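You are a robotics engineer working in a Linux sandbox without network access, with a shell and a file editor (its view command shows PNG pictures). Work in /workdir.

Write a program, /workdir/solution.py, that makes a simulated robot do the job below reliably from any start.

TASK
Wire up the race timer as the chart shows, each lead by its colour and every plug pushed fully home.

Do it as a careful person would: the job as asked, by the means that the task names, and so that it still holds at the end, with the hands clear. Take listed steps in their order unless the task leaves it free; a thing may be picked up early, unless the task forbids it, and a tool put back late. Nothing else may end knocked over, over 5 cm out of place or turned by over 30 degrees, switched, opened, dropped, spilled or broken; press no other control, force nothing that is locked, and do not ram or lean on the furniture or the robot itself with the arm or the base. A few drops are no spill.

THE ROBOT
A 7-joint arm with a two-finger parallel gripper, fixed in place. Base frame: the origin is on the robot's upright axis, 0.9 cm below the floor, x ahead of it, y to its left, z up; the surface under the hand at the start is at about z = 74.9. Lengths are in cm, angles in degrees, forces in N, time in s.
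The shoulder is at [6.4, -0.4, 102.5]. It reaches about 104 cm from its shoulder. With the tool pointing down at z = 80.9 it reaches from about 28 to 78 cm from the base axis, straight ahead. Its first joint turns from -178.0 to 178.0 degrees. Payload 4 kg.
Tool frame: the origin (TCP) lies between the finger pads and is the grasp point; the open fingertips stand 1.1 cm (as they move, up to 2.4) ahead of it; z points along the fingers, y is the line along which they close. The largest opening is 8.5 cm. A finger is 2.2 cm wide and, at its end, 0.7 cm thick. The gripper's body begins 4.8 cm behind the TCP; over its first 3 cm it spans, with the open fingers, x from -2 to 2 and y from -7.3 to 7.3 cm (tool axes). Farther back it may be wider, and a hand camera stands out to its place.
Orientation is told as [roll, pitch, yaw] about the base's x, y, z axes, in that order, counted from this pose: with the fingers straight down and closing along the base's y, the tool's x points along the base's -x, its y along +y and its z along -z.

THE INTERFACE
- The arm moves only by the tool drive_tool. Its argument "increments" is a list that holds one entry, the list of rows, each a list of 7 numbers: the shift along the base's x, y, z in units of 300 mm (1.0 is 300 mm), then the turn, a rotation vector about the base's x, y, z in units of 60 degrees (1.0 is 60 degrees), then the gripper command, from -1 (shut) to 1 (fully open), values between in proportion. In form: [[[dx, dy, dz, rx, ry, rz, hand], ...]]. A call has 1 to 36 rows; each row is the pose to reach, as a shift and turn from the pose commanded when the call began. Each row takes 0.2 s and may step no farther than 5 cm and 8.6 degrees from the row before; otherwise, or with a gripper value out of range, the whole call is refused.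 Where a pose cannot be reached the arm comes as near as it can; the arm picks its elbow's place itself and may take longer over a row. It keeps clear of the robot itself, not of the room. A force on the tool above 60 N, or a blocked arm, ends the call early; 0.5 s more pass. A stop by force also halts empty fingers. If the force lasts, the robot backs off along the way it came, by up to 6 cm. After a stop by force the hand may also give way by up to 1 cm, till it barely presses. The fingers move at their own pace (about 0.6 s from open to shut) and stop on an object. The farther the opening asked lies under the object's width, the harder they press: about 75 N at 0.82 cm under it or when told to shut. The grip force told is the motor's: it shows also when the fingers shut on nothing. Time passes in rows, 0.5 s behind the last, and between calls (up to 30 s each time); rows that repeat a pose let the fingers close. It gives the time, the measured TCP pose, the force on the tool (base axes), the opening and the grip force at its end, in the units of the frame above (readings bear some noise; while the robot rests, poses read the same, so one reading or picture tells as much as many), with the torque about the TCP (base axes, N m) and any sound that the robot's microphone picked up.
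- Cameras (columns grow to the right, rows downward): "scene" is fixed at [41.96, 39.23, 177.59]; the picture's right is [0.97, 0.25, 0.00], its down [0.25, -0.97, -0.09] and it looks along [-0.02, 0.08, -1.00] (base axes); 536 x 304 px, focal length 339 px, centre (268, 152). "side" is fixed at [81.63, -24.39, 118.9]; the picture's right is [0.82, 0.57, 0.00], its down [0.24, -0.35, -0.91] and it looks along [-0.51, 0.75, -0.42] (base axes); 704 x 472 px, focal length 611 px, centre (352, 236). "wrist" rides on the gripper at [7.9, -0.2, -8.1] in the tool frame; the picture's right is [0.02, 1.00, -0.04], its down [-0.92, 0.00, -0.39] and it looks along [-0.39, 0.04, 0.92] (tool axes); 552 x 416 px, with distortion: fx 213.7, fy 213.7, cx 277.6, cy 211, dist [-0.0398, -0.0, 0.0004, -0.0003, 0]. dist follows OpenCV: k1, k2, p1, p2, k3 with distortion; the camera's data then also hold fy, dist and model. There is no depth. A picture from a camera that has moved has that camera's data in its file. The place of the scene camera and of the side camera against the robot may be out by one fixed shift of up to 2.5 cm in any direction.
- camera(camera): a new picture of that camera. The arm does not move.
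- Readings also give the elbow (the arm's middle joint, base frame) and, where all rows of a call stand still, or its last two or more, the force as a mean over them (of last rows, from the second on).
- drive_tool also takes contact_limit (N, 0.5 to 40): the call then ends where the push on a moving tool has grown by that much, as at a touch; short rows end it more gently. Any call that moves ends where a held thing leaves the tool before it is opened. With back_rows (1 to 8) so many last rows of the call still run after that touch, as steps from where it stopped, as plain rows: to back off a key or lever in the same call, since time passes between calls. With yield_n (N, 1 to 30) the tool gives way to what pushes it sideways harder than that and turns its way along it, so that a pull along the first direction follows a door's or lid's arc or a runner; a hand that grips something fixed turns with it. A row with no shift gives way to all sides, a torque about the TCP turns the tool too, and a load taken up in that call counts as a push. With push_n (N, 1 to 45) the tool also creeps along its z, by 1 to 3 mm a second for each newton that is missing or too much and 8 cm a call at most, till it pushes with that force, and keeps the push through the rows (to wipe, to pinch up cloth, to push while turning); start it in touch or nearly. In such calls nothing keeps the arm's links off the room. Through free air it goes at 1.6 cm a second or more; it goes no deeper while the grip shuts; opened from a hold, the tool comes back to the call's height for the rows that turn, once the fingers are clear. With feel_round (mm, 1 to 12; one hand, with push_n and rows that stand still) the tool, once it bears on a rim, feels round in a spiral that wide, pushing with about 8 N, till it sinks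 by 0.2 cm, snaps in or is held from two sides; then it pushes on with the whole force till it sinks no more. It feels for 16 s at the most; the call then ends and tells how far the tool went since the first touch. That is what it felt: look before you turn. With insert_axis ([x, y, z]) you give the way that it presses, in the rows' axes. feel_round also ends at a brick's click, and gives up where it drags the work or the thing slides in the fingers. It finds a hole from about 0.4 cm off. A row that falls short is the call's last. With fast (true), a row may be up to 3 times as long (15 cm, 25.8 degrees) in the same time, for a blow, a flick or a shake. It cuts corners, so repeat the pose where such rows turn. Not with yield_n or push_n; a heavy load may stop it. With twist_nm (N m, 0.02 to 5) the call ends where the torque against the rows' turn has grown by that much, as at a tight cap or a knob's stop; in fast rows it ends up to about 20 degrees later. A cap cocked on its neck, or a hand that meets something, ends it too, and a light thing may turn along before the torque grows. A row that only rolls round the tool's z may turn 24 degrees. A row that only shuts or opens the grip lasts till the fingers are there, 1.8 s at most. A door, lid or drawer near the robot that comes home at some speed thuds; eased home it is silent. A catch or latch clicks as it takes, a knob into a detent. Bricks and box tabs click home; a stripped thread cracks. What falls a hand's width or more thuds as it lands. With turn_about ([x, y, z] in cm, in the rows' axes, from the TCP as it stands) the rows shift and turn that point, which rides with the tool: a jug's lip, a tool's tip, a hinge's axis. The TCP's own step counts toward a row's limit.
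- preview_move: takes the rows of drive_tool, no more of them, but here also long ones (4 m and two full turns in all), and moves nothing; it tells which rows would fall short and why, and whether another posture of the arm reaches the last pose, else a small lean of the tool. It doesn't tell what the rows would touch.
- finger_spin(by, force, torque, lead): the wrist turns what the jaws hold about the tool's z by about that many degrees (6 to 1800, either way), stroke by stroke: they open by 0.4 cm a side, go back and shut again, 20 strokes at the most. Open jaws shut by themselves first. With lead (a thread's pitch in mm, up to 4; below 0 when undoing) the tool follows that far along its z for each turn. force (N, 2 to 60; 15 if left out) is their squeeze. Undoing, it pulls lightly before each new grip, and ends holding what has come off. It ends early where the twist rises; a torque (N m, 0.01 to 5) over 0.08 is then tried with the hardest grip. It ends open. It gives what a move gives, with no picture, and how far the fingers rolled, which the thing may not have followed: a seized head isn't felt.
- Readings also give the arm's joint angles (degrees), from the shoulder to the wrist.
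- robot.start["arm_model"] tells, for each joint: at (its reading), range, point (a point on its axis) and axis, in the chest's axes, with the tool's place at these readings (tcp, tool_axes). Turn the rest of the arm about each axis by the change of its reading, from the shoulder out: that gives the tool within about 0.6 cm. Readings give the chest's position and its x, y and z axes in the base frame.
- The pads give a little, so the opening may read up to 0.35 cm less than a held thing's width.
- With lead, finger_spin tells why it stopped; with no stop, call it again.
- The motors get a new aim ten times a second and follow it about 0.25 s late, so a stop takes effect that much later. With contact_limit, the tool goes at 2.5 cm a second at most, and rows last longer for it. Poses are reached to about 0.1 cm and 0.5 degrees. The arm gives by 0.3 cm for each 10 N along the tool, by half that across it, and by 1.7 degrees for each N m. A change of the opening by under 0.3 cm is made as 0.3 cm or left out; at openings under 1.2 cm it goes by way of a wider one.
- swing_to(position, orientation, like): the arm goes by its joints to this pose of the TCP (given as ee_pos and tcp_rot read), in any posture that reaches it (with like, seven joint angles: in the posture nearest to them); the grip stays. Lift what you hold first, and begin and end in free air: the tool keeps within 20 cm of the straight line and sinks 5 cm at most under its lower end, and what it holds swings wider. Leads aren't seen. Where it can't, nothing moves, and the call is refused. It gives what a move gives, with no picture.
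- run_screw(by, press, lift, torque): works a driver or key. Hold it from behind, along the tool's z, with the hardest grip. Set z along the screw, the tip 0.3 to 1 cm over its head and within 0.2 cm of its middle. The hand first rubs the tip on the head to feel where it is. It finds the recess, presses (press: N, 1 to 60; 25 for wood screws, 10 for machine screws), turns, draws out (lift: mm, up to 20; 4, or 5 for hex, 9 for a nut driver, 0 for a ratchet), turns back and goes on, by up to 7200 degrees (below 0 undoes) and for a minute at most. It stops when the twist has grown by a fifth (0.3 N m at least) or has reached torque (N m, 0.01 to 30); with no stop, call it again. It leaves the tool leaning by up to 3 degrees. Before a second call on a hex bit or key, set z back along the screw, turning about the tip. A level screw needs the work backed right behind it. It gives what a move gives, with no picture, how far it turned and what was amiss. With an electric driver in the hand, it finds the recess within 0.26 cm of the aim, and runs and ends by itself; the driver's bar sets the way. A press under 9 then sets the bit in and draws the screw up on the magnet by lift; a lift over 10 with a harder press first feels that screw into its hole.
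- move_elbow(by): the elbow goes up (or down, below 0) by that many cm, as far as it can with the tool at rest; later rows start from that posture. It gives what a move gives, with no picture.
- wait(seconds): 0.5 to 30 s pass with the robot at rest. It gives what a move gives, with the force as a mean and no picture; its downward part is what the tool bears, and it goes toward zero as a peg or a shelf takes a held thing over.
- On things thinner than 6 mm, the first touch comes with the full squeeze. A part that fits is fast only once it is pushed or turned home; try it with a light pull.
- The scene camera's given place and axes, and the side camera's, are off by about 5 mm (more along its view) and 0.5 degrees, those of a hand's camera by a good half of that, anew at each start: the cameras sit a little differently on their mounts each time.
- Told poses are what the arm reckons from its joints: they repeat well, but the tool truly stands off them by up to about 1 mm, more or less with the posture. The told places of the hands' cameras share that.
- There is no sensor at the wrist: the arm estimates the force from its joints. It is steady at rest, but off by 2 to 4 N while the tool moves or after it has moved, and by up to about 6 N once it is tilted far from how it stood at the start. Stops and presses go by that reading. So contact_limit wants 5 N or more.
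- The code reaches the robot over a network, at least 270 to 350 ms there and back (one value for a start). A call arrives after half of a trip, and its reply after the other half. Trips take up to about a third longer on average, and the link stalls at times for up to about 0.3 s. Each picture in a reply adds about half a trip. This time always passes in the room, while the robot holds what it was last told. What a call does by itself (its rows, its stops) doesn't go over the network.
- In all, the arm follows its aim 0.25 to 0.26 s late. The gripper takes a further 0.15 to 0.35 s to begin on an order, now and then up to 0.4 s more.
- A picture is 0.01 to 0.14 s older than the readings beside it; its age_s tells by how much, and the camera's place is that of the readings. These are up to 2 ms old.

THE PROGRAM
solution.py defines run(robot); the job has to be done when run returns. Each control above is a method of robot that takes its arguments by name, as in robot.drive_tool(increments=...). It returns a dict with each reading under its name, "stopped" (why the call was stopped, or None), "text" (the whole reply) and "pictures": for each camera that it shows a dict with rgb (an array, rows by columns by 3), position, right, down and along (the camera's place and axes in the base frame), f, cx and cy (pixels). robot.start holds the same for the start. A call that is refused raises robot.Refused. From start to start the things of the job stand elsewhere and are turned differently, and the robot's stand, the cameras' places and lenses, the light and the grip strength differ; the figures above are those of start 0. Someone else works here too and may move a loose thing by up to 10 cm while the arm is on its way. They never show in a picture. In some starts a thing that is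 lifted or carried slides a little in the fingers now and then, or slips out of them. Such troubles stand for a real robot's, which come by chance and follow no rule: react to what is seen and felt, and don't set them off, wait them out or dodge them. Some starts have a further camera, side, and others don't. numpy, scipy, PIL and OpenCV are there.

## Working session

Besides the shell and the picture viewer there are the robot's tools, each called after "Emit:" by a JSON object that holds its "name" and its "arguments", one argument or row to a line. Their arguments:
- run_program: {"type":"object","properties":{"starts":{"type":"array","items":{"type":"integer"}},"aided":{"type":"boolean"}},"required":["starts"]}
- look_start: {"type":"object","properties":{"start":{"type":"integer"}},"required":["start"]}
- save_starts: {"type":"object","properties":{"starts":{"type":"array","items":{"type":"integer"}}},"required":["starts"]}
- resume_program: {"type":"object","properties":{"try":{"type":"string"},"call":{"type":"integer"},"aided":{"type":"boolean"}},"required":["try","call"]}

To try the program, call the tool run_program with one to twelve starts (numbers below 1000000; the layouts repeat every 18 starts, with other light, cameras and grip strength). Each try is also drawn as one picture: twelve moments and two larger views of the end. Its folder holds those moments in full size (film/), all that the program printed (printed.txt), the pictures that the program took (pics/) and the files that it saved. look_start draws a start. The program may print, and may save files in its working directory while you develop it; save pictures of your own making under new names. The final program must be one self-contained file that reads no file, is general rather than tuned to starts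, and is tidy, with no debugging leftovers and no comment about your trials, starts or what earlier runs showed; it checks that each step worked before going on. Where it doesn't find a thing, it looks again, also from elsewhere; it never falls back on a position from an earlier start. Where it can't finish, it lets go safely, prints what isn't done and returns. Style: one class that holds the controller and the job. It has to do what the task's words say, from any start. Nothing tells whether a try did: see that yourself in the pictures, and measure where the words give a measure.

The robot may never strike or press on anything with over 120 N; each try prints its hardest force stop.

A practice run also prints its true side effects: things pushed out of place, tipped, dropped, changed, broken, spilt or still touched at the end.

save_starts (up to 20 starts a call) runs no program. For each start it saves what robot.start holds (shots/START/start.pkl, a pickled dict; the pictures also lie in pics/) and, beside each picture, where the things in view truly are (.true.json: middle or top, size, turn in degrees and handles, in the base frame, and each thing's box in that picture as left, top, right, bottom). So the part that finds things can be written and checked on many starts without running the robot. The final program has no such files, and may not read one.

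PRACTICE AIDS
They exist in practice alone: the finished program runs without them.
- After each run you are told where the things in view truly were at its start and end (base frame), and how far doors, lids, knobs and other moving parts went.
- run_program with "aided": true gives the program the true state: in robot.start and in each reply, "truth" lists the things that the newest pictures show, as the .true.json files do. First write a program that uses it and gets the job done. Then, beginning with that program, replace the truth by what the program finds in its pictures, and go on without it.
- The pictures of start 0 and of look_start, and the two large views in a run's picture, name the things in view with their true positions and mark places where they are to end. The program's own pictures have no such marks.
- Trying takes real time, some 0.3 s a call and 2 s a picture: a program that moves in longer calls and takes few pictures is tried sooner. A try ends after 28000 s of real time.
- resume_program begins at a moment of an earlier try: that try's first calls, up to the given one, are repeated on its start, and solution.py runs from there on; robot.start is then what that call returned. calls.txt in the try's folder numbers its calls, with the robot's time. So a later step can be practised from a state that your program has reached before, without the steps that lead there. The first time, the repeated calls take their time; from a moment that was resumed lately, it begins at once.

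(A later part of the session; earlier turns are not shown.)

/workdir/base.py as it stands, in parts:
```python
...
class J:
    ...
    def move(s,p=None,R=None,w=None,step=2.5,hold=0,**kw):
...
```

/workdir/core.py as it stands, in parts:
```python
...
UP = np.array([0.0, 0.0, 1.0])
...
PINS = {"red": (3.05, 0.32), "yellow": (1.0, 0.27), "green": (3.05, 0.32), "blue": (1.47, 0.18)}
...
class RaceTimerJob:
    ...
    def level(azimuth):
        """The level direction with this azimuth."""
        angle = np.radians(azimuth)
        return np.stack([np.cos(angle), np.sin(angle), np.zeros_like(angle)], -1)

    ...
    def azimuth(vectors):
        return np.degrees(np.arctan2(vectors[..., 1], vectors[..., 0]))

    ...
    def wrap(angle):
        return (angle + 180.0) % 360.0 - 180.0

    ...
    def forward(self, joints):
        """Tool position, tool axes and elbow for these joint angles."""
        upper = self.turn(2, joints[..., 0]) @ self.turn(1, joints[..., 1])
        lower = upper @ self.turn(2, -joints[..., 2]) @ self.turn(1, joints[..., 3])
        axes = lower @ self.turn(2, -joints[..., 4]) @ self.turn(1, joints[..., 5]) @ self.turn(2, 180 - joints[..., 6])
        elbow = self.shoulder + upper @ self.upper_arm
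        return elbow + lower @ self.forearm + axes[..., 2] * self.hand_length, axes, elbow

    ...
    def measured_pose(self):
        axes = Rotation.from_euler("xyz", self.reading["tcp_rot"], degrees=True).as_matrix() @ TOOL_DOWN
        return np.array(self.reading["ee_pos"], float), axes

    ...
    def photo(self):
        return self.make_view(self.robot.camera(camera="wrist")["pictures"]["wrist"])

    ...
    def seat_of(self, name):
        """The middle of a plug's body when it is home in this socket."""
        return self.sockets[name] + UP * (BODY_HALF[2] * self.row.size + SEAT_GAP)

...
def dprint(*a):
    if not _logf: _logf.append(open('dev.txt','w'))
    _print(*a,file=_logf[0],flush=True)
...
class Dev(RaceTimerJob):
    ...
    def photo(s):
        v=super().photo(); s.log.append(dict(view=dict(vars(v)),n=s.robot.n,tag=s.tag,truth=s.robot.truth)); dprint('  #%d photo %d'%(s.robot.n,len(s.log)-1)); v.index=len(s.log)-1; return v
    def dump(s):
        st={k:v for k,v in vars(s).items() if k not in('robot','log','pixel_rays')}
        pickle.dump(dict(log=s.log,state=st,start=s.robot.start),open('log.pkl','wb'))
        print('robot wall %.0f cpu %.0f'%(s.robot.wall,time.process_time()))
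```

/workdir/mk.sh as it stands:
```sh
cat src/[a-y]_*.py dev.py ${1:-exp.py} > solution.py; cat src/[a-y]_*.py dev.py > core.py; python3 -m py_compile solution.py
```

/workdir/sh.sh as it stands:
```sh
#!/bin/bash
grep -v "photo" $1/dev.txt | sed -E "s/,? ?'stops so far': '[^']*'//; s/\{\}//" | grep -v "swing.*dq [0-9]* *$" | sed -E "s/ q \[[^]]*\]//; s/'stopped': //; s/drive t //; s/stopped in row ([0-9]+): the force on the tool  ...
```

```bash
cd /workdir && cat > exp.py <<'EOF'
class Exp(Dev):
    def true(s,colour):
        return [t for t in s.robot.truth or [] if t['name']==colour+' plug']
    def nearest(s,colour,p):
        T=s.true(colour)
        return min(T,key=lambda t:np.linalg.norm(np.array(t['centre'])-p)) if T else None
    def rowp(s,p): return (p-s.row.origin)@s.row.axes
    def desc(s,p):
        if p is None: return 'None'
        c=p.position+p.axes[:,2]*(PINS[p.colour][0]-0.9)/2*s.row.size; t=s.nearest(p.colour,c)
        return '%s %s az%.0f tilt%.0f flat=%d flaw %.2f'%(p.colour,s.rowp(p.position),s.wrap(s.azimuth(p.axes[:,2])-s.row.heading),np.degrees(np.arccos(-p.axes[2,2])),p.flat,p.flaw)+(' err %s truetilt %s'%(c-t['centre'],t.get('tilt')) if t else '')
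    def locate(s,colour):
        s.tag='loc '+colour; P,V=super().locate(colour); dprint('LOCATE',colour,'views %d..%d'%(V[0].index,V[-1].index),'t',s.robot.t,*['\n     '+s.desc(p) for p in P]); return P,V
    def inspect(s,*a):
        s.tag='insp'; p=super().inspect(*a); dprint('INSPECT',s.desc(p)); s.log[-1]['plug']=p
        s.log[-1]['state']=pickle.dumps({k:getattr(s,k) for k in ('seated','seated_axes','lead_points','layings','misses')}); return p
    def still_there(s,plug):
        s.tag='still'; r=super().still_there(plug); s.log[-1]['plug']=plug; dprint('STILL',r,'photo',len(s.log)-1,s.desc(plug).split('flaw')[1]); return r
    def close_on(s,g):
        r=super().close_on(g); dprint('TAKE',r); return r
    def dmove(s,p):
        if not p: return None
        pos,ax,_=s.forward(p.route[-1])
        return 'socket %s cost %.1f/%.1f slant %d hold %s open %.1f toolz %s -> at %s head %.0f legs %d'%(p.socket,p.grip.cost,p.cost,p.grip.slant,p.grip.hold,p.grip.opening,p.grip.axes[:,2]@s.row.axes,s.rowp(pos+ax@p.grip.hold),s.wrap(s.azimuth(ax[:,2] if p.socket else ax[:,0])-s.row.heading),len(p.route)-1)
    def plan_move(s,plug,name):
        p=super().plan_move(plug,name); dprint('PLAN',name,s.dmove(p)); return p
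    def plan_cord_pull(s,*a):
        p=super().plan_cord_pull(*a); dprint('CORDPULL',s.dmove(p)); return p
    def carry(s,move):
        r=super().carry(move); dprint('CARRY',r); return r
    def lay_down(s,*a):
        dprint('LAYDOWN'); return super().lay_down(*a)
    def fit_held(s,view,grip):
        r=super().fit_held(view,grip); s.log[-1]['grip']=Record(**vars(grip)); s.log[-1]['tag']='held'
        pos,ax=view.tool; t=s.nearest(grip.colour,pos); tr=''
        if t:
            a=s.level(t['yaw']-90.); ti=np.radians(t['tilt']); d=a*np.sin(ti)-UP*np.cos(ti)
            tr='true %s tilt %s'%((np.array(t['centre'])-d*(PINS[grip.colour][0]-0.9)/2*s.row.size-pos)@ax,t['tilt'])
        dprint('HELD photo',view.index,grip.hold,grip.slant,'-> %s %.0f flaw %.2f'%r,tr); return r
    def press(s,grip,idle,limit):
        r=super().press(grip,idle,limit); dprint('PRESS',limit,r,'tool-home',s.measured_pose()[0]-s.home); return r
    def insert(s,grip,home,axes):
        s.home=home; r=super().insert(grip,home,axes); dprint('INSERT',r); return r
    def plug_in(s,move):
        s.tag='in'; r=super().plug_in(move); name=move.socket; c=move.grip.colour
        s.tag='after'; s.photo(); t=s.nearest(c,s.seat_of(name))
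        dprint('AFTER',name,'true body bottom - ring',t and np.array(t['centre'])-s.sockets[name]+UP*((PINS[c][0]-0.9)/2-1.5)*s.row.size,t and t.get('tilt'))
        print(name,name in s.seated,'t',s.robot.t,'call',s.robot.n); return r
def run(robot):
    j=Exp(robot)
    try: j.run()
    finally: j.dump()
EOF
cat > brief.sh <<'EOF'
./sh.sh $1 $2 | grep -v "^ #[0-9]* [0-9.]* \[[^]]*\] F \[[^]]*\] g [0-9.]* *\({cl: [0-9]*} *\)\?$" | grep -v "TAKE True\|CARRY True\|STILL True\|INSERT True"
EOF
./mk.sh && echo ok
```

```text
ok
```

Emit:
{"name": "run_program", "arguments": {
  "starts": [0,1,2,3,4,5,6,7,8,9,10,11],
  "aided": true
}}

```text
start 0: the program ran to its end; ended at 832 s after 398 calls; force stops 0; side effects: none; picture: runs/011_start0/film.png
truly, at the start (base frame, cm): yellow timer lead middle [41.4, 62.5, 75.4]; yellow plug middle [33.5, 61.2, 75.7], turned -32.0 degrees; yellow plug middle [42.6, 54.3, 75.7], turned -38.0 degrees; green timer lead middle [33.8, 68.5, 75.2]; green plug middle [17.8, 66.8, 75.7], turned -24.0 degrees; green plug middle [38.0, 55.9, 75.7], turned -70.0 degrees; red timer lead middle [63.4, 40.7, 75.4]; red plug middle [68.0, 24.0, 75.7], turned -41.0 degrees; red plug middle [46.3, 45.2, 75.7], turned -46.0 degrees; blue timer lead middle [58.9, 39.5, 75.3]; blue plug middle [62.5, 35.3, 75.7], turned -13.0 degrees; blue plug middle [55.4, 30.9, 75.7], turned -1.0 degrees
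truly, at the end (base frame, cm): yellow timer lead middle [19.4, 55.1, 86.7]; yellow plug middle [15.7, 57.9, 80.6], turned 12.0 degrees; yellow plug middle [22.8, 51.3, 80.6], turned 6.0 degrees; green timer lead middle [18.0, 57.8, 89.6]; green plug middle [8.4, 64.7, 79.6], turned -3.0 degrees; green plug middle [26.8, 47.6, 79.6], turned 7.0 degrees; red timer lead middle [53.7, 25.8, 88.3]; red plug middle [60.4, 16.4, 79.6], turned -52.0 degrees; red plug middle [42.0, 33.4, 79.6], turned -118.0 degrees; blue timer lead middle [49.6, 26.8, 86.8]; blue plug middle [53.1, 23.2, 80.4], turned -38.0 degrees; blue plug middle [46.0, 29.7, 80.4], turned 56.0 degrees
SUPPLY True t 187.6 call 82
A True t 276.8 call 127
DISPLAY True t 362.5 call 167
D True t 445.0 call 207
GOAL True t 537.7 call 253
C True t 618.8 call 295
B True t 704.5 call 342
START True t 813.5 call 391
DONE {'SUPPLY': 'yellow', 'A': 'yellow', 'DISPLAY': 'blue', 'D': 'blue', 'GOAL': 'red', 'C': 'red', 'B': 'green', 'START': 'green'}
robot wall 754 cpu 85

start 1: the program ran to its end; ended at 1022 s after 472 calls; force stops 0; side effects: none; picture: runs/011_start1/film.png
truly, at the start (base frame, cm): yellow timer lead middle [23.9, 62.0, 74.3]; yellow plug middle [16.6, 58.2, 74.7], turned -17.0 degrees; yellow plug middle [27.0, 54.9, 74.7], turned -26.0 degrees; green timer lead middle [28.0, 65.4, 74.3]; green plug middle [13.6, 70.7, 74.7], turned -53.0 degrees; green plug middle [34.6, 49.8, 74.7], turned -46.0 degrees; red timer lead middle [61.7, 41.4, 74.3]; red plug middle [62.2, 23.6, 74.7], turned -45.0 degrees; red plug middle [45.6, 46.2, 74.7], turned -51.0 degrees; blue timer lead middle [62.9, 39.5, 74.3]; blue plug middle [57.8, 32.7, 74.7], turned -81.0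 degrees; blue plug middle [56.3, 43.7, 74.7], turned -73.0 degrees; wiring chart middle [46.0, 72.4, 88.2], turned -39.0 degrees
truly, at the end (base frame, cm): yellow timer lead middle [14.2, 50.8, 85.6]; yellow plug middle [10.2, 53.4, 79.5], turned 16.0 degrees; yellow plug middle [18.1, 47.1, 79.5], turned 41.0 degrees; green timer lead middle [13.7, 50.3, 82.8]; green plug middle [2.4, 59.6, 78.6], turned -14.0 degrees; green plug middle [22.2, 43.7, 78.6], turned 7.0 degrees; red timer lead middle [47.4, 22.3, 88.7]; red plug middle [57.7, 15.1, 78.6], turned -44.0 degrees; red plug middle [38.0, 31.0, 78.6], turned -88.0 degrees; blue timer lead middle [46.7, 25.7, 85.1]; blue plug middle [50.0, 21.4, 79.3], turned -94.0 degrees; blue plug middle [42.1, 27.7, 79.3], turned 61.0 degrees
DISPLAY True t 124.2 call 54
D True t 194.3 call 89
SUPPLY True t 268.2 call 123
A True t 338.1 call 159
B True t 742.8 call 334
START True t 840.9 call 385
GOAL True t 917.3 call 422
C True t 1005.1 call 466
DONE {'DISPLAY': 'blue', 'D': 'blue', 'SUPPLY': 'yellow', 'A': 'yellow', 'B': 'green', 'START': 'green', 'GOAL': 'red', 'C': 'red'}
robot wall 1155 cpu 123

start 2: the program ran to its end; ended at 1059 s after 474 calls; force stops 0; side effects: none; picture: runs/011_start2/film.png
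truly, at the start (base frame, cm): yellow timer lead middle [39.9, 65.6, 74.6]; yellow plug middle [33.5, 65.6, 75.0], turned -23.0 degrees; yellow plug middle [37.9, 59.7, 75.0], turned -90.0 degrees; green timer lead middle [43.0, 61.5, 74.6]; green plug middle [32.3, 78.4, 75.0], turned -114.0 degrees; green plug middle [37.0, 49.1, 75.0], turned -109.0 degrees; red timer lead middle [68.3, 27.9, 74.6]; red plug middle [69.1, 10.9, 75.0], turned -67.0 degrees; red plug middle [53.1, 34.9, 75.0], turned -50.0 degrees; blue timer lead middle [58.8, 27.1, 74.6]; blue plug middle [56.4, 20.8, 75.0], turned -85.0 degrees; blue plug middle [50.7, 28.7, 75.0], turned -54.0 degrees; wiring chart middle [68.9, 48.0, 88.0], turned -53.0 degrees
truly, at the end (base frame, cm): yellow timer lead middle [25.4, 54.0, 83.7]; yellow plug middle [21.8, 57.1, 79.7], turned -3.0 degrees; yellow plug middle [27.3, 48.1, 79.7], turned 11.0 degrees; green timer lead middle [22.7, 54.8, 88.1]; green plug middle [16.7, 65.6, 78.7], turned -19.0 degrees; green plug middle [30.0, 43.7, 78.7], turned -3.0 degrees; red timer lead middle [43.2, 14.7, 86.2]; red plug middle [53.6, 5.0, 78.7], turned -48.0 degrees; red plug middle [40.3, 26.9, 78.7], turned -133.0 degrees; blue timer lead middle [47.7, 18.8, 83.4]; blue plug middle [48.4, 13.5, 79.5], turned -113.0 degrees; blue plug middle [43.0, 22.4, 79.5], turned -22.0 degrees
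SUPPLY True t 193.3 call 81
A True t 382.0 call 163
DISPLAY True t 459.8 call 200
D True t 657.7 call 284
GOAL True t 743.5 call 324
C True t 821.5 call 362
START True t 960.0 call 426
B True t 1042.1 call 468
DONE {'SUPPLY': 'yellow', 'A': 'yellow', 'DISPLAY': 'blue', 'D': 'blue', 'GOAL': 'red', 'C': 'red', 'START': 'green', 'B': 'green'}
robot wall 995 cpu 104

start 3: the program ran to its end; ended at 981 s after 448 calls; force stops 0; side effects: none; picture: runs/011_start3/film.png
truly, at the start (base frame, cm): yellow timer lead middle [33.3, 62.1, 75.1]; yellow plug middle [23.8, 63.8, 75.5], turned -83.0 degrees; yellow plug middle [32.7, 54.7, 75.5], turned -55.0 degrees; green timer lead middle [32.9, 67.0, 75.0]; green plug middle [16.9, 68.8, 75.5], turned -28.0 degrees; green plug middle [35.8, 51.2, 75.5], turned -54.0 degrees; red timer lead middle [64.1, 36.1, 75.0]; red plug middle [72.1, 19.2, 75.5], turned -29.0 degrees; red plug middle [46.8, 38.9, 75.5], turned -37.0 degrees; blue timer lead middle [60.9, 31.7, 75.1]; blue plug middle [60.9, 23.4, 75.5], turned -46.0 degrees; blue plug middle [52.4, 31.6, 75.5], turned -44.0 degrees
truly, at the end (base frame, cm): yellow timer lead middle [16.2, 50.1, 86.3]; yellow plug middle [12.9, 53.7, 80.4], turned 17.0 degrees; yellow plug middle [20.8, 47.8, 80.4], turned 41.0 degrees; green timer lead middle [15.3, 51.7, 83.6]; green plug middle [4.8, 59.7, 79.4], turned -177.0 degrees; green plug middle [25.1, 44.7, 79.4], turned 13.0 degrees; red timer lead middle [49.9, 23.0, 88.7]; red plug middle [61.9, 17.4, 79.4], turned -40.0 degrees; red plug middle [41.6, 32.5, 79.4], turned -87.0 degrees; blue timer lead middle [49.8, 26.7, 86.5]; blue plug middle [53.9, 23.4, 80.2], turned 29.0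 degrees; blue plug middle [45.9, 29.2, 80.1], turned 24.0 degrees
SUPPLY True t 130.8 call 57
A True t 214.8 call 98
D True t 285.9 call 135
DISPLAY True t 365.7 call 173
GOAL True t 457.5 call 217
C True t 542.9 call 260
B True t 869.8 call 396
START True t 967.2 call 443
DONE {'SUPPLY': 'yellow', 'A': 'yellow', 'D': 'blue', 'DISPLAY': 'blue', 'GOAL': 'red', 'C': 'red', 'B': 'green', 'START': 'green'}
robot wall 963 cpu 105

start 4: the program ran to its end; ended at 1239 s after 614 calls; force stops 0; side effects: none; picture: runs/011_start4/film.png
truly, at the start (base frame, cm): yellow timer lead middle [35.9, 71.7, 74.5]; yellow plug middle [29.5, 72.2, 74.9], turned -32.0 degrees; yellow plug middle [33.4, 64.3, 74.9], turned -67.0 degrees; green timer lead middle [32.6, 77.1, 74.4]; green plug middle [18.1, 77.6, 74.9], turned -15.0 degrees; green plug middle [40.7, 58.9, 74.9], turned -6.0 degrees; red timer lead middle [59.4, 42.1, 74.4]; red plug middle [62.9, 25.3, 74.9], turned -42.0 degrees; red plug middle [43.6, 43.0, 74.9], turned -32.0 degrees; blue timer lead middle [58.2, 39.7, 74.5]; blue plug middle [57.5, 32.1, 74.9], turned -36.0 degrees; blue plug middle [51.0, 36.7, 74.9], turned -34.0 degrees
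truly, at the end (base frame, cm): yellow timer lead middle [18.4, 57.1, 85.6]; yellow plug middle [15.2, 61.2, 79.7], turned 5.0 degrees; yellow plug middle [21.9, 53.5, 79.7], turned 91.0 degrees; green timer lead middle [17.8, 62.4, 87.5]; green plug middle [8.7, 68.7, 78.7], turned -14.0 degrees; green plug middle [25.4, 49.6, 78.7], turned 15.0 degrees; red timer lead middle [45.2, 23.4, 88.3]; red plug middle [55.3, 15.1, 78.7], turned -44.0 degrees; red plug middle [38.6, 34.3, 78.7], turned -84.0 degrees; blue timer lead middle [46.6, 26.7, 85.6]; blue plug middle [48.7, 22.7, 79.4], turned -104.0 degrees; blue plug middle [42.0, 30.3, 79.4], turned -128.0 degrees
SUPPLY True t 206.3 call 84
A False t 433.3 call 229
A True t 525.9 call 273
DISPLAY True t 613.5 call 315
D True t 813.6 call 400
GOAL True t 893.3 call 444
C True t 980.7 call 489
START True t 1135.6 call 560
B True t 1220.0 call 607
DONE {'SUPPLY': 'yellow', 'A': 'yellow', 'DISPLAY': 'blue', 'D': 'blue', 'GOAL': 'red', 'C': 'red', 'START': 'green', 'B': 'green'}
robot wall 1252 cpu 104

start 5: the program ran to its end; ended at 1294 s after 574 calls; force stops 0; side effects: none; picture: runs/011_start5/film.png
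truly, at the start (base frame, cm): yellow timer lead middle [40.7, 43.6, 74.4]; yellow plug middle [36.2, 49.0, 74.8], turned -117.0 degrees; yellow plug middle [34.0, 44.3, 74.8], turned -132.0 degrees; green timer lead middle [49.0, 53.1, 74.3]; green plug middle [33.6, 59.1, 74.8], turned -52.0 degrees; green plug middle [51.4, 35.1, 74.8], turned -7.0 degrees; red timer lead middle [65.1, 16.8, 74.4]; red plug middle [61.3, 0.5, 74.8], turned -71.0 degrees; red plug middle [51.7, 24.2, 74.8], turned -65.0 degrees; blue timer lead middle [61.7, 19.5, 74.4]; blue plug middle [63.5, 12.9, 74.8], turned -41.0 degrees; blue plug middle [53.1, 16.5, 74.8], turned -31.0 degrees
truly, at the end (base frame, cm): yellow timer lead middle [24.1, 42.7, 83.1]; yellow plug middle [21.4, 44.8, 79.8], turned 66.0 degrees; yellow plug middle [26.8, 37.0, 79.8], turned 115.0 degrees; green timer lead middle [25.4, 45.8, 85.8]; green plug middle [15.8, 53.2, 78.7], turned 84.0 degrees; green plug middle [29.9, 32.5, 78.8], turned 14.0 degrees; red timer lead middle [48.0, 5.4, 88.8]; red plug middle [55.8, -5.5, 78.8], turned -61.0 degrees; red plug middle [41.7, 15.1, 78.7], turned -121.0 degrees; blue timer lead middle [45.8, 6.7, 85.4]; blue plug middle [44.8, 10.5, 79.6], turned 36.0 degrees; blue plug middle [50.1, 2.7, 79.5], turned -1.0 degrees
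DISPLAY False t 135.9 call 54
DISPLAY True t 215.4 call 93
D True t 290.7 call 134
SUPPLY False t 364.3 call 166
SUPPLY False t 498.4 call 220
SUPPLY True t 571.6 call 255
A False t 777.7 call 334
A True t 867.5 call 372
START True t 1014.3 call 437
B True t 1099.5 call 478
GOAL True t 1191.5 call 524
C True t 1279.0 call 568
DONE {'DISPLAY': 'blue', 'D': 'blue', 'SUPPLY': 'yellow', 'A': 'yellow', 'START': 'green', 'B': 'green', 'GOAL': 'red', 'C': 'red'}
robot wall 1308 cpu 119

start 6: the program ran to its end; ended at 1275 s after 604 calls; force stops 2, the hardest at 66 N; side effects: none; picture: runs/011_start6/film.png
truly, at the start (base frame, cm): yellow timer lead middle [30.4, 70.2, 75.1]; yellow plug middle [22.3, 68.1, 75.5], turned -52.0 degrees; yellow plug middle [30.5, 62.6, 75.5], turned -36.0 degrees; green timer lead middle [30.5, 73.3, 75.0]; green plug middle [17.8, 68.3, 75.5], turned 11.0 degrees; green plug middle [41.4, 62.1, 75.5], turned -44.0 degrees; red timer lead middle [65.9, 47.6, 75.0]; red plug middle [76.3, 29.8, 75.5], turned -4.0 degrees; red plug middle [49.8, 48.9, 75.5], turned -27.0 degrees; blue timer lead middle [65.7, 40.4, 75.1]; blue plug middle [62.4, 34.2, 75.5], turned -71.0 degrees; blue plug middle [56.9, 42.1, 75.5], turned -83.0 degrees
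truly, at the end (base frame, cm): yellow timer lead middle [16.6, 55.6, 86.6]; yellow plug middle [13.5, 57.8, 80.7], turned 12.0 degrees; yellow plug middle [21.1, 51.9, 80.5], turned 132.0 degrees; green timer lead middle [15.4, 59.7, 86.3]; green plug middle [5.6, 63.9, 79.5], turned 3.0 degrees; green plug middle [25.4, 48.6, 79.5], turned 7.0 degrees; red timer lead middle [51.7, 28.0, 90.2]; red plug middle [61.8, 20.5, 79.5], turned -48.0 degrees; red plug middle [42.0, 35.8, 79.5], turned -68.0 degrees; blue timer lead middle [49.9, 29.9, 86.7]; blue plug middle [53.9, 26.6, 80.3], turned -38.0 degrees; blue plug middle [46.3, 32.4, 80.3], turned 62.0 degrees
DISPLAY True t 145.2 call 66
D True t 246.6 call 118
SUPPLY True t 425.3 call 209
A True t 728.0 call 340
GOAL True t 880.8 call 411
C True t 973.2 call 458
START True t 1115.3 call 529
B True t 1257.9 call 598
DONE {'DISPLAY': 'blue', 'D': 'blue', 'SUPPLY': 'yellow', 'A': 'yellow', 'GOAL': 'red', 'C': 'red', 'START': 'green', 'B': 'green'}
robot wall 1225 cpu 138

start 7: the program ran to its end; ended at 839 s after 405 calls; force stops 0; side effects: none; picture: runs/011_start7/film.png
truly, at the start (base frame, cm): yellow timer lead middle [56.4, 52.7, 73.7]; yellow plug middle [49.6, 51.3, 74.1], turned -21.0 degrees; yellow plug middle [57.8, 43.9, 74.1], turned -25.0 degrees; green timer lead middle [60.2, 54.7, 73.6]; green plug middle [44.1, 59.6, 74.1], turned -67.0 degrees; green plug middle [60.5, 39.3, 74.1], turned -47.0 degrees; red timer lead middle [78.6, 18.4, 73.6]; red plug middle [83.7, 3.3, 74.1], turned -65.0 degrees; red plug middle [64.0, 20.8, 74.1], turned -9.0 degrees; blue timer lead middle [76.4, 15.1, 73.7]; blue plug middle [70.0, 9.8, 74.1], turned -74.0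 degrees; blue plug middle [70.4, 17.0, 74.1], turned -70.0 degrees
truly, at the end (base frame, cm): yellow timer lead middle [41.5, 47.3, 82.8]; yellow plug middle [36.1, 48.2, 78.7], turned -5.0 degrees; yellow plug middle [43.3, 41.0, 78.6], turned -27.0 degrees; green timer lead middle [38.7, 46.3, 86.7]; green plug middle [30.6, 56.6, 77.7], turned -40.0 degrees; green plug middle [44.9, 35.2, 77.7], turned -16.0 degrees; red timer lead middle [60.4, 6.7, 86.2]; red plug middle [70.0, -2.4, 77.9], turned -82.0 degrees; red plug middle [55.7, 19.0, 77.8], turned -98.0 degrees; blue timer lead middle [62.0, 10.7, 84.5]; blue plug middle [64.4, 5.9, 78.5], turned -109.0 degrees; blue plug middle [58.5, 14.7, 78.5], turned -46.0 degrees
SUPPLY True t 148.6 call 65
A True t 225.9 call 101
DISPLAY True t 371.3 call 166
D True t 439.7 call 203
START True t 513.2 call 245
B True t 580.0 call 283
GOAL True t 733.3 call 354
C True t 822.6 call 399
DONE {'SUPPLY': 'yellow', 'A': 'yellow', 'DISPLAY': 'blue', 'D': 'blue', 'START': 'green', 'B': 'green', 'GOAL': 'red', 'C': 'red'}
robot wall 789 cpu 74

start 8: the program ran to its end; ended at 1364 s after 632 calls; force stops 0; side effects: none; picture: runs/011_start8/film.png
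truly, at the start (base frame, cm): yellow timer lead middle [17.1, 62.7, 75.0]; yellow plug middle [9.2, 60.4, 75.4], turned -25.0 degrees; yellow plug middle [22.6, 54.3, 75.4], turned 9.0 degrees; green timer lead middle [26.4, 67.6, 74.9]; green plug middle [10.7, 73.1, 75.4], turned -43.0 degrees; green plug middle [36.1, 48.6, 75.4], turned 3.0 degrees; red timer lead middle [63.3, 43.0, 74.9]; red plug middle [66.6, 30.4, 75.4], turned -71.0 degrees; red plug middle [43.8, 45.2, 75.4], turned -56.0 degrees; blue timer lead middle [56.1, 34.5, 75.0]; blue plug middle [55.1, 28.1, 75.4], turned -62.0 degrees; blue plug middle [48.1, 32.3, 75.4], turned -40.0 degrees
truly, at the end (base frame, cm): yellow timer lead middle [11.8, 51.3, 86.2]; yellow plug middle [7.3, 53.5, 80.2], turned 19.0 degrees; yellow plug middle [15.3, 47.7, 80.2], turned -46.0 degrees; green timer lead middle [7.5, 49.2, 87.4]; green plug middle [-0.9, 59.3, 79.3], turned -76.0 degrees; green plug middle [19.7, 44.6, 79.2], turned 19.0 degrees; red timer lead middle [48.4, 26.6, 83.7]; red plug middle [56.9, 18.0, 79.3], turned -41.0 degrees; red plug middle [36.4, 32.7, 79.2], turned -91.0 degrees; blue timer lead middle [45.1, 27.7, 86.0]; blue plug middle [48.7, 23.8, 80.0], turned -85.0 degrees; blue plug middle [40.7, 29.6, 80.1], turned 78.0 degrees
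SUPPLY True t 122.8 call 52
A True t 197.1 call 88
DISPLAY True t 276.2 call 128
D False t 454.0 call 208
D False t 645.1 call 306
D True t 741.6 call 351
B True t 1019.3 call 467
START True t 1109.4 call 515
GOAL True t 1253.8 call 580
C True t 1345.1 call 625
DONE {'SUPPLY': 'yellow', 'A': 'yellow', 'DISPLAY': 'blue', 'D': 'blue', 'B': 'green', 'START': 'green', 'GOAL': 'red', 'C': 'red'}
robot wall 1412 cpu 130

start 9: the program ran to its end; ended at 1444 s after 639 calls; force stops 0; side effects: none; picture: runs/011_start9/film.png
truly, at the start (base frame, cm): yellow timer lead middle [44.5, 55.1, 73.6]; yellow plug middle [37.0, 53.1, 74.0], turned -41.0 degrees; yellow plug middle [45.4, 46.6, 74.0], turned -19.0 degrees; green timer lead middle [43.3, 69.4, 73.5]; green plug middle [25.1, 76.4, 74.0], turned -63.0 degrees; green plug middle [53.9, 51.6, 74.0], turned 6.0 degrees; red timer lead middle [75.2, 40.5, 73.5]; red plug middle [78.6, 23.3, 74.0], turned -43.0 degrees; red plug middle [59.4, 43.0, 74.0], turned -35.0 degrees; blue timer lead middle [63.9, 35.6, 73.6]; blue plug middle [68.3, 26.7, 74.0], turned -3.0 degrees; blue plug middle [54.5, 35.1, 74.0], turned -48.0 degrees
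truly, at the end (base frame, cm): yellow timer lead middle [27.8, 49.5, 84.8]; yellow plug middle [23.9, 52.3, 78.8], turned 6.0 degrees; yellow plug middle [31.2, 45.3, 78.8], turned 26.0 degrees; green timer lead middle [27.6, 52.0, 87.3]; green plug middle [16.8, 59.3, 77.8], turned -4.0 degrees; green plug middle [34.9, 41.6, 77.8], turned -4.0 degrees; red timer lead middle [61.1, 22.4, 85.8]; red plug middle [67.5, 9.7, 77.8], turned -8.0 degrees; red plug middle [49.4, 27.4, 77.8], turned -29.0 degrees; blue timer lead middle [56.7, 21.1, 84.5]; blue plug middle [60.4, 16.7, 78.5], turned -99.0 degrees; blue plug middle [53.1, 23.7, 78.5], turned 90.0 degrees
DISPLAY True t 132.1 call 58
D True t 380.8 call 169
SUPPLY True t 476.7 call 214
A True t 562.5 call 260
C True t 728.2 call 335
GOAL True t 1142.4 call 508
START True t 1345.9 call 592
B True t 1428.0 call 633
DONE {'DISPLAY': 'blue', 'D': 'blue', 'SUPPLY': 'yellow', 'A': 'yellow', 'C': 'red', 'GOAL': 'red', 'START': 'green', 'B': 'green'}
robot wall 1328 cpu 151

start 10: the program ran to its end; ended at 850 s after 401 calls; force stops 0; side effects: none; picture: runs/011_start10/film.png
truly, at the start (base frame, cm): yellow timer lead middle [58.1, 8.5, 73.7]; yellow plug middle [53.8, 15.6, 74.1], turned -107.0 degrees; yellow plug middle [51.6, 5.4, 74.1], turned -118.0 degrees; green timer lead middle [65.9, 14.0, 73.6]; green plug middle [50.2, 20.1, 74.1], turned -59.0 degrees; green plug middle [63.4, -1.7, 74.1], turned -68.0 degrees; red timer lead middle [62.3, -27.8, 73.6]; red plug middle [55.3, -38.3, 74.1], turned -132.0 degrees; red plug middle [56.8, -7.1, 74.1], turned -143.0 degrees; blue timer lead middle [60.5, -20.0, 73.9]; blue plug middle [55.0, -27.4, 74.1], turned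 -75.0 degrees; blue plug middle [54.7, -15.0, 74.1], turned -77.0 degrees
truly, at the end (base frame, cm): yellow timer lead middle [40.8, 18.6, 84.6]; yellow plug middle [40.7, 23.5, 78.7], turned -13.0 degrees; yellow plug middle [40.2, 13.0, 78.7], turned -7.0 degrees; green timer lead middle [37.3, 20.4, 85.5]; green plug middle [41.1, 33.4, 77.8], turned -87.0 degrees; green plug middle [40.0, 7.8, 77.8], turned -22.0 degrees; red timer lead middle [40.1, -25.2, 82.6]; red plug middle [38.0, -37.5, 77.8], turned -108.0 degrees; red plug middle [39.1, -11.8, 77.8], turned -165.0 degrees; blue timer lead middle [38.7, -22.0, 84.6]; blue plug middle [38.4, -27.5, 78.6], turned -89.0 degrees; blue plug middle [38.9, -17.0, 78.5], turned -4.0 degrees; wiring chart middle [78.5, -17.2, 86.2], turned -102.0 degrees
DISPLAY True t 138.3 call 70
D True t 297.1 call 137
SUPPLY True t 370.8 call 171
A True t 486.2 call 222
START True t 596.1 call 269
B True t 680.6 call 313
GOAL True t 766.7 call 359
C True t 847.8 call 400
DONE {'DISPLAY': 'blue', 'D': 'blue', 'SUPPLY': 'yellow', 'A': 'yellow', 'START': 'green', 'B': 'green', 'GOAL': 'red', 'C': 'red'}
robot wall 760 cpu 81

start 11: the program ran to its end; ended at 832 s after 378 calls; force stops 0; side effects: none; picture: runs/011_start11/film.png
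truly, at the start (base frame, cm): yellow timer lead middle [33.5, 64.5, 73.9]; yellow plug middle [25.4, 59.1, 74.3], turned -46.0 degrees; yellow plug middle [35.1, 59.8, 74.3], turned -39.0 degrees; green timer lead middle [44.4, 64.2, 73.8]; green plug middle [28.2, 67.1, 74.3], turned -43.0 degrees; green plug middle [46.4, 47.3, 74.3], turned -52.0 degrees; red timer lead middle [59.4, 29.3, 73.9]; red plug middle [63.1, 14.3, 74.3], turned -54.0 degrees; red plug middle [44.2, 29.3, 74.3], turned -16.0 degrees; blue timer lead middle [56.7, 31.5, 73.9]; blue plug middle [50.2, 28.6, 74.3], turned -119.0 degrees; blue plug middle [52.4, 39.7, 74.3], turned -131.0 degrees
truly, at the end (base frame, cm): yellow timer lead middle [19.3, 52.1, 85.2]; yellow plug middle [16.3, 56.4, 79.1], turned -1.0 degrees; yellow plug middle [22.1, 48.1, 79.1], turned 69.0 degrees; green timer lead middle [17.6, 55.4, 84.4]; green plug middle [10.6, 64.7, 78.1], turned 155.0 degrees; green plug middle [25.1, 43.8, 78.1], turned -1.0 degrees; red timer lead middle [40.6, 15.1, 85.9]; red plug middle [51.2, 6.4, 78.1], turned -45.0 degrees; red plug middle [36.7, 27.3, 78.1], turned -135.0 degrees; blue timer lead middle [43.1, 19.4, 84.7]; blue plug middle [45.5, 14.6, 78.8], turned -110.0 degrees; blue plug middle [39.7, 23.0, 78.8], turned 80.0 degrees
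SUPPLY True t 120.5 call 53
A True t 193.5 call 89
DISPLAY True t 278.3 call 125
D True t 362.8 call 163
GOAL True t 446.7 call 202
C True t 530.1 call 242
B True t 660.6 call 303
START True t 817.5 call 373
DONE {'SUPPLY': 'yellow', 'A': 'yellow', 'DISPLAY': 'blue', 'D': 'blue', 'GOAL': 'red', 'C': 'red', 'B': 'green', 'START': 'green'}
robot wall 787 cpu 82
```

```bash
cd /workdir; for k in 0 1 2 3 4 5 6 7 8 9 10 11; do echo == $k; grep AFTER runs/011_start$k/dev.txt | sed 's/true body bottom - ring//' | tr '\n' ';' | sed 's/AFTER //g; s/  */ /g'; echo; done
```

```text
== 0
SUPPLY [0.04 0.07 0.05] 1;A [0.07 0.02 0.05] 1;DISPLAY [0.03 0.04 0.09] 0;D [-0. -0.01 0.09] 0;GOAL [-0. 0.04 0.08] 1;C [ 0. -0.02 0.08] 0;B [0.07 0.03 0.08] 0;START [0.07 0.07 0.08] 0;
== 1
DISPLAY [ 0.06 -0.03 0.14] 0;D [-0.02 -0.02 0.14] 0;SUPPLY [-0. 0.01 0.11] 0;A [ 0.08 -0. 0.11] 0;B [ 0.03 -0.07 0.21] 0;START [-0.01 -0.06 0.21] 0;GOAL [-0.04 -0.06 0.21] 0;C [ 0.03 -0.06 0.21] 0;
== 2
SUPPLY [0. 0.07 0.11] 0;A [-0.04 -0. 0.11] 2;DISPLAY [-0.04 0.02 0.13] 0;D [ 0. -0.01 0.13] 1;GOAL [-0.04 0.06 0.08] 0;C [-0. 0.07 0.08] 0;START [0.01 0.03 0.08] 0;B [-0.03 0.02 0.08] 0;
== 3
SUPPLY [0.06 0.05 0.1 ] 0;A [ 0.04 -0.08 0.1 ] 3;D [-0.01 0.04 0.03] 1;DISPLAY [0.07 0. 0.13] 1;GOAL [ 0.03 -0.05 0.11] 1;C [0.02 0.03 0.11] 0;B [0.01 0.02 0.11] 1;START [-0.01 0. 0.11] 0;
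== 4
SUPPLY [ 0.02 -0.01 0.01] 1;A [-0.23 1.34 -0.49] 90;A [-0.03 -0.06 0.01] 2;DISPLAY [-0.01 0. -0.07] 0;D [-0.07 -0.05 -0.07] 1;GOAL [ 0.03 -0.05 -0. ] 0;C [-0. -0.05 -0. ] 0;START [-0.03 0.03 -0. ] 1;B [ 0.01 0.03 -0. ] 1;
== 5
DISPLAY [17.13 5.11 -4.41] 93;DISPLAY [ 0.03 -0.09 0.09] 0;D [ 0.09 -0.14 0.19] 2;SUPPLY [12.39 1.29 -4.85] 90;SUPPLY [11.99 0.19 -4.85] 90;SUPPLY [ 0.09 -0.01 0.15] 2;A [1.33 1.95 0.05] 65;A [ 0.23 -0.05 0.15] 3;START [0.13 0.04 0.09] 0;B [ 0.12 -0.01 0.19] 0;GOAL [ 0.09 -0.03 0.19] 0;C [ 0.1 -0.09 0.09] 0;
== 6
DISPLAY [0.04 0.05 0.12] 0;D [-0.01 0.01 0.12] 1;SUPPLY [-0.01 -0.14 0.18] 4;A [ 0.04 -0. 0.08] 1;GOAL [0.03 0.06 0.11] 1;C [0.04 0.05 0.11] 1;START [0.01 0.05 0.11] 1;B [-0. 0.06 0.11] 1;
== 7
SUPPLY [ 0.03 -0.06 0.08] 3;A [ 1.34 1.58 -0.02] 62;DISPLAY [0.08 0.1 0.1 ] 1;D [0.06 0.06 0.1 ] 0;START [0.07 0.02 0.04] 1;B [0.11 0.05 0.04] 0;GOAL [0.14 0.13 0.24] 0;C [0.1 0.1 0.14] 0;
== 8
SUPPLY [0.03 0.01 0.03] 0;A [ 0.08 -0.03 0.03] 1;DISPLAY [ 0.06 -0.01 0.06] 0;D [ 8.01 -5.77 0.06] 0;D [ 8.11 -5.77 0.06] 0;D [-0.09 0.03 0.16] 1;B [ 0.01 -0. 0.04] 1;START [-0.04 -0.01 0.14] 1;GOAL [0.02 0.01 0.14] 1;C [0.07 0.01 0.04] 0;
== 9
DISPLAY [ 0.06 0.01 -0.01] 0;D [-0.03 -0.06 -0.01] 0;SUPPLY [-0.01 -0.08 0.06] 0;A [ 0.07 -0.01 0.06] 0;C [ 0.06 -0.07 0.06] 0;GOAL [0.01 0.01 0.06] 1;START [0.03 0.02 0.06] 0;B [-0.01 -0. 0.06] 0;
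== 10
DISPLAY [0.03 0.06 0.24] 2;D [-0.04 0.16 0.24] 1;SUPPLY [-0.08 0.01 0.22] 1;A [-0.11 0.01 0.22] 0;START [-0.14 0.12 0.29] 1;B [-0.07 -0. 0.29] 0;GOAL [-0.01 0.05 0.29] 0;C [-0.08 0.17 0.29] 1;
== 11
SUPPLY [-0.06 0.05 0.09] 0;A [-0.06 -0.04 0.09] 0;DISPLAY [-0.04 -0.02 0.02] 0;D [-0.05 0.07 0.02] 0;GOAL [-0.07 -0.02 0.08] 0;C [-0.02 0.03 0.08] 0;B [-0.09 -0. 0.08] 0;START [-0.04 -0.05 0.08] 0;
```

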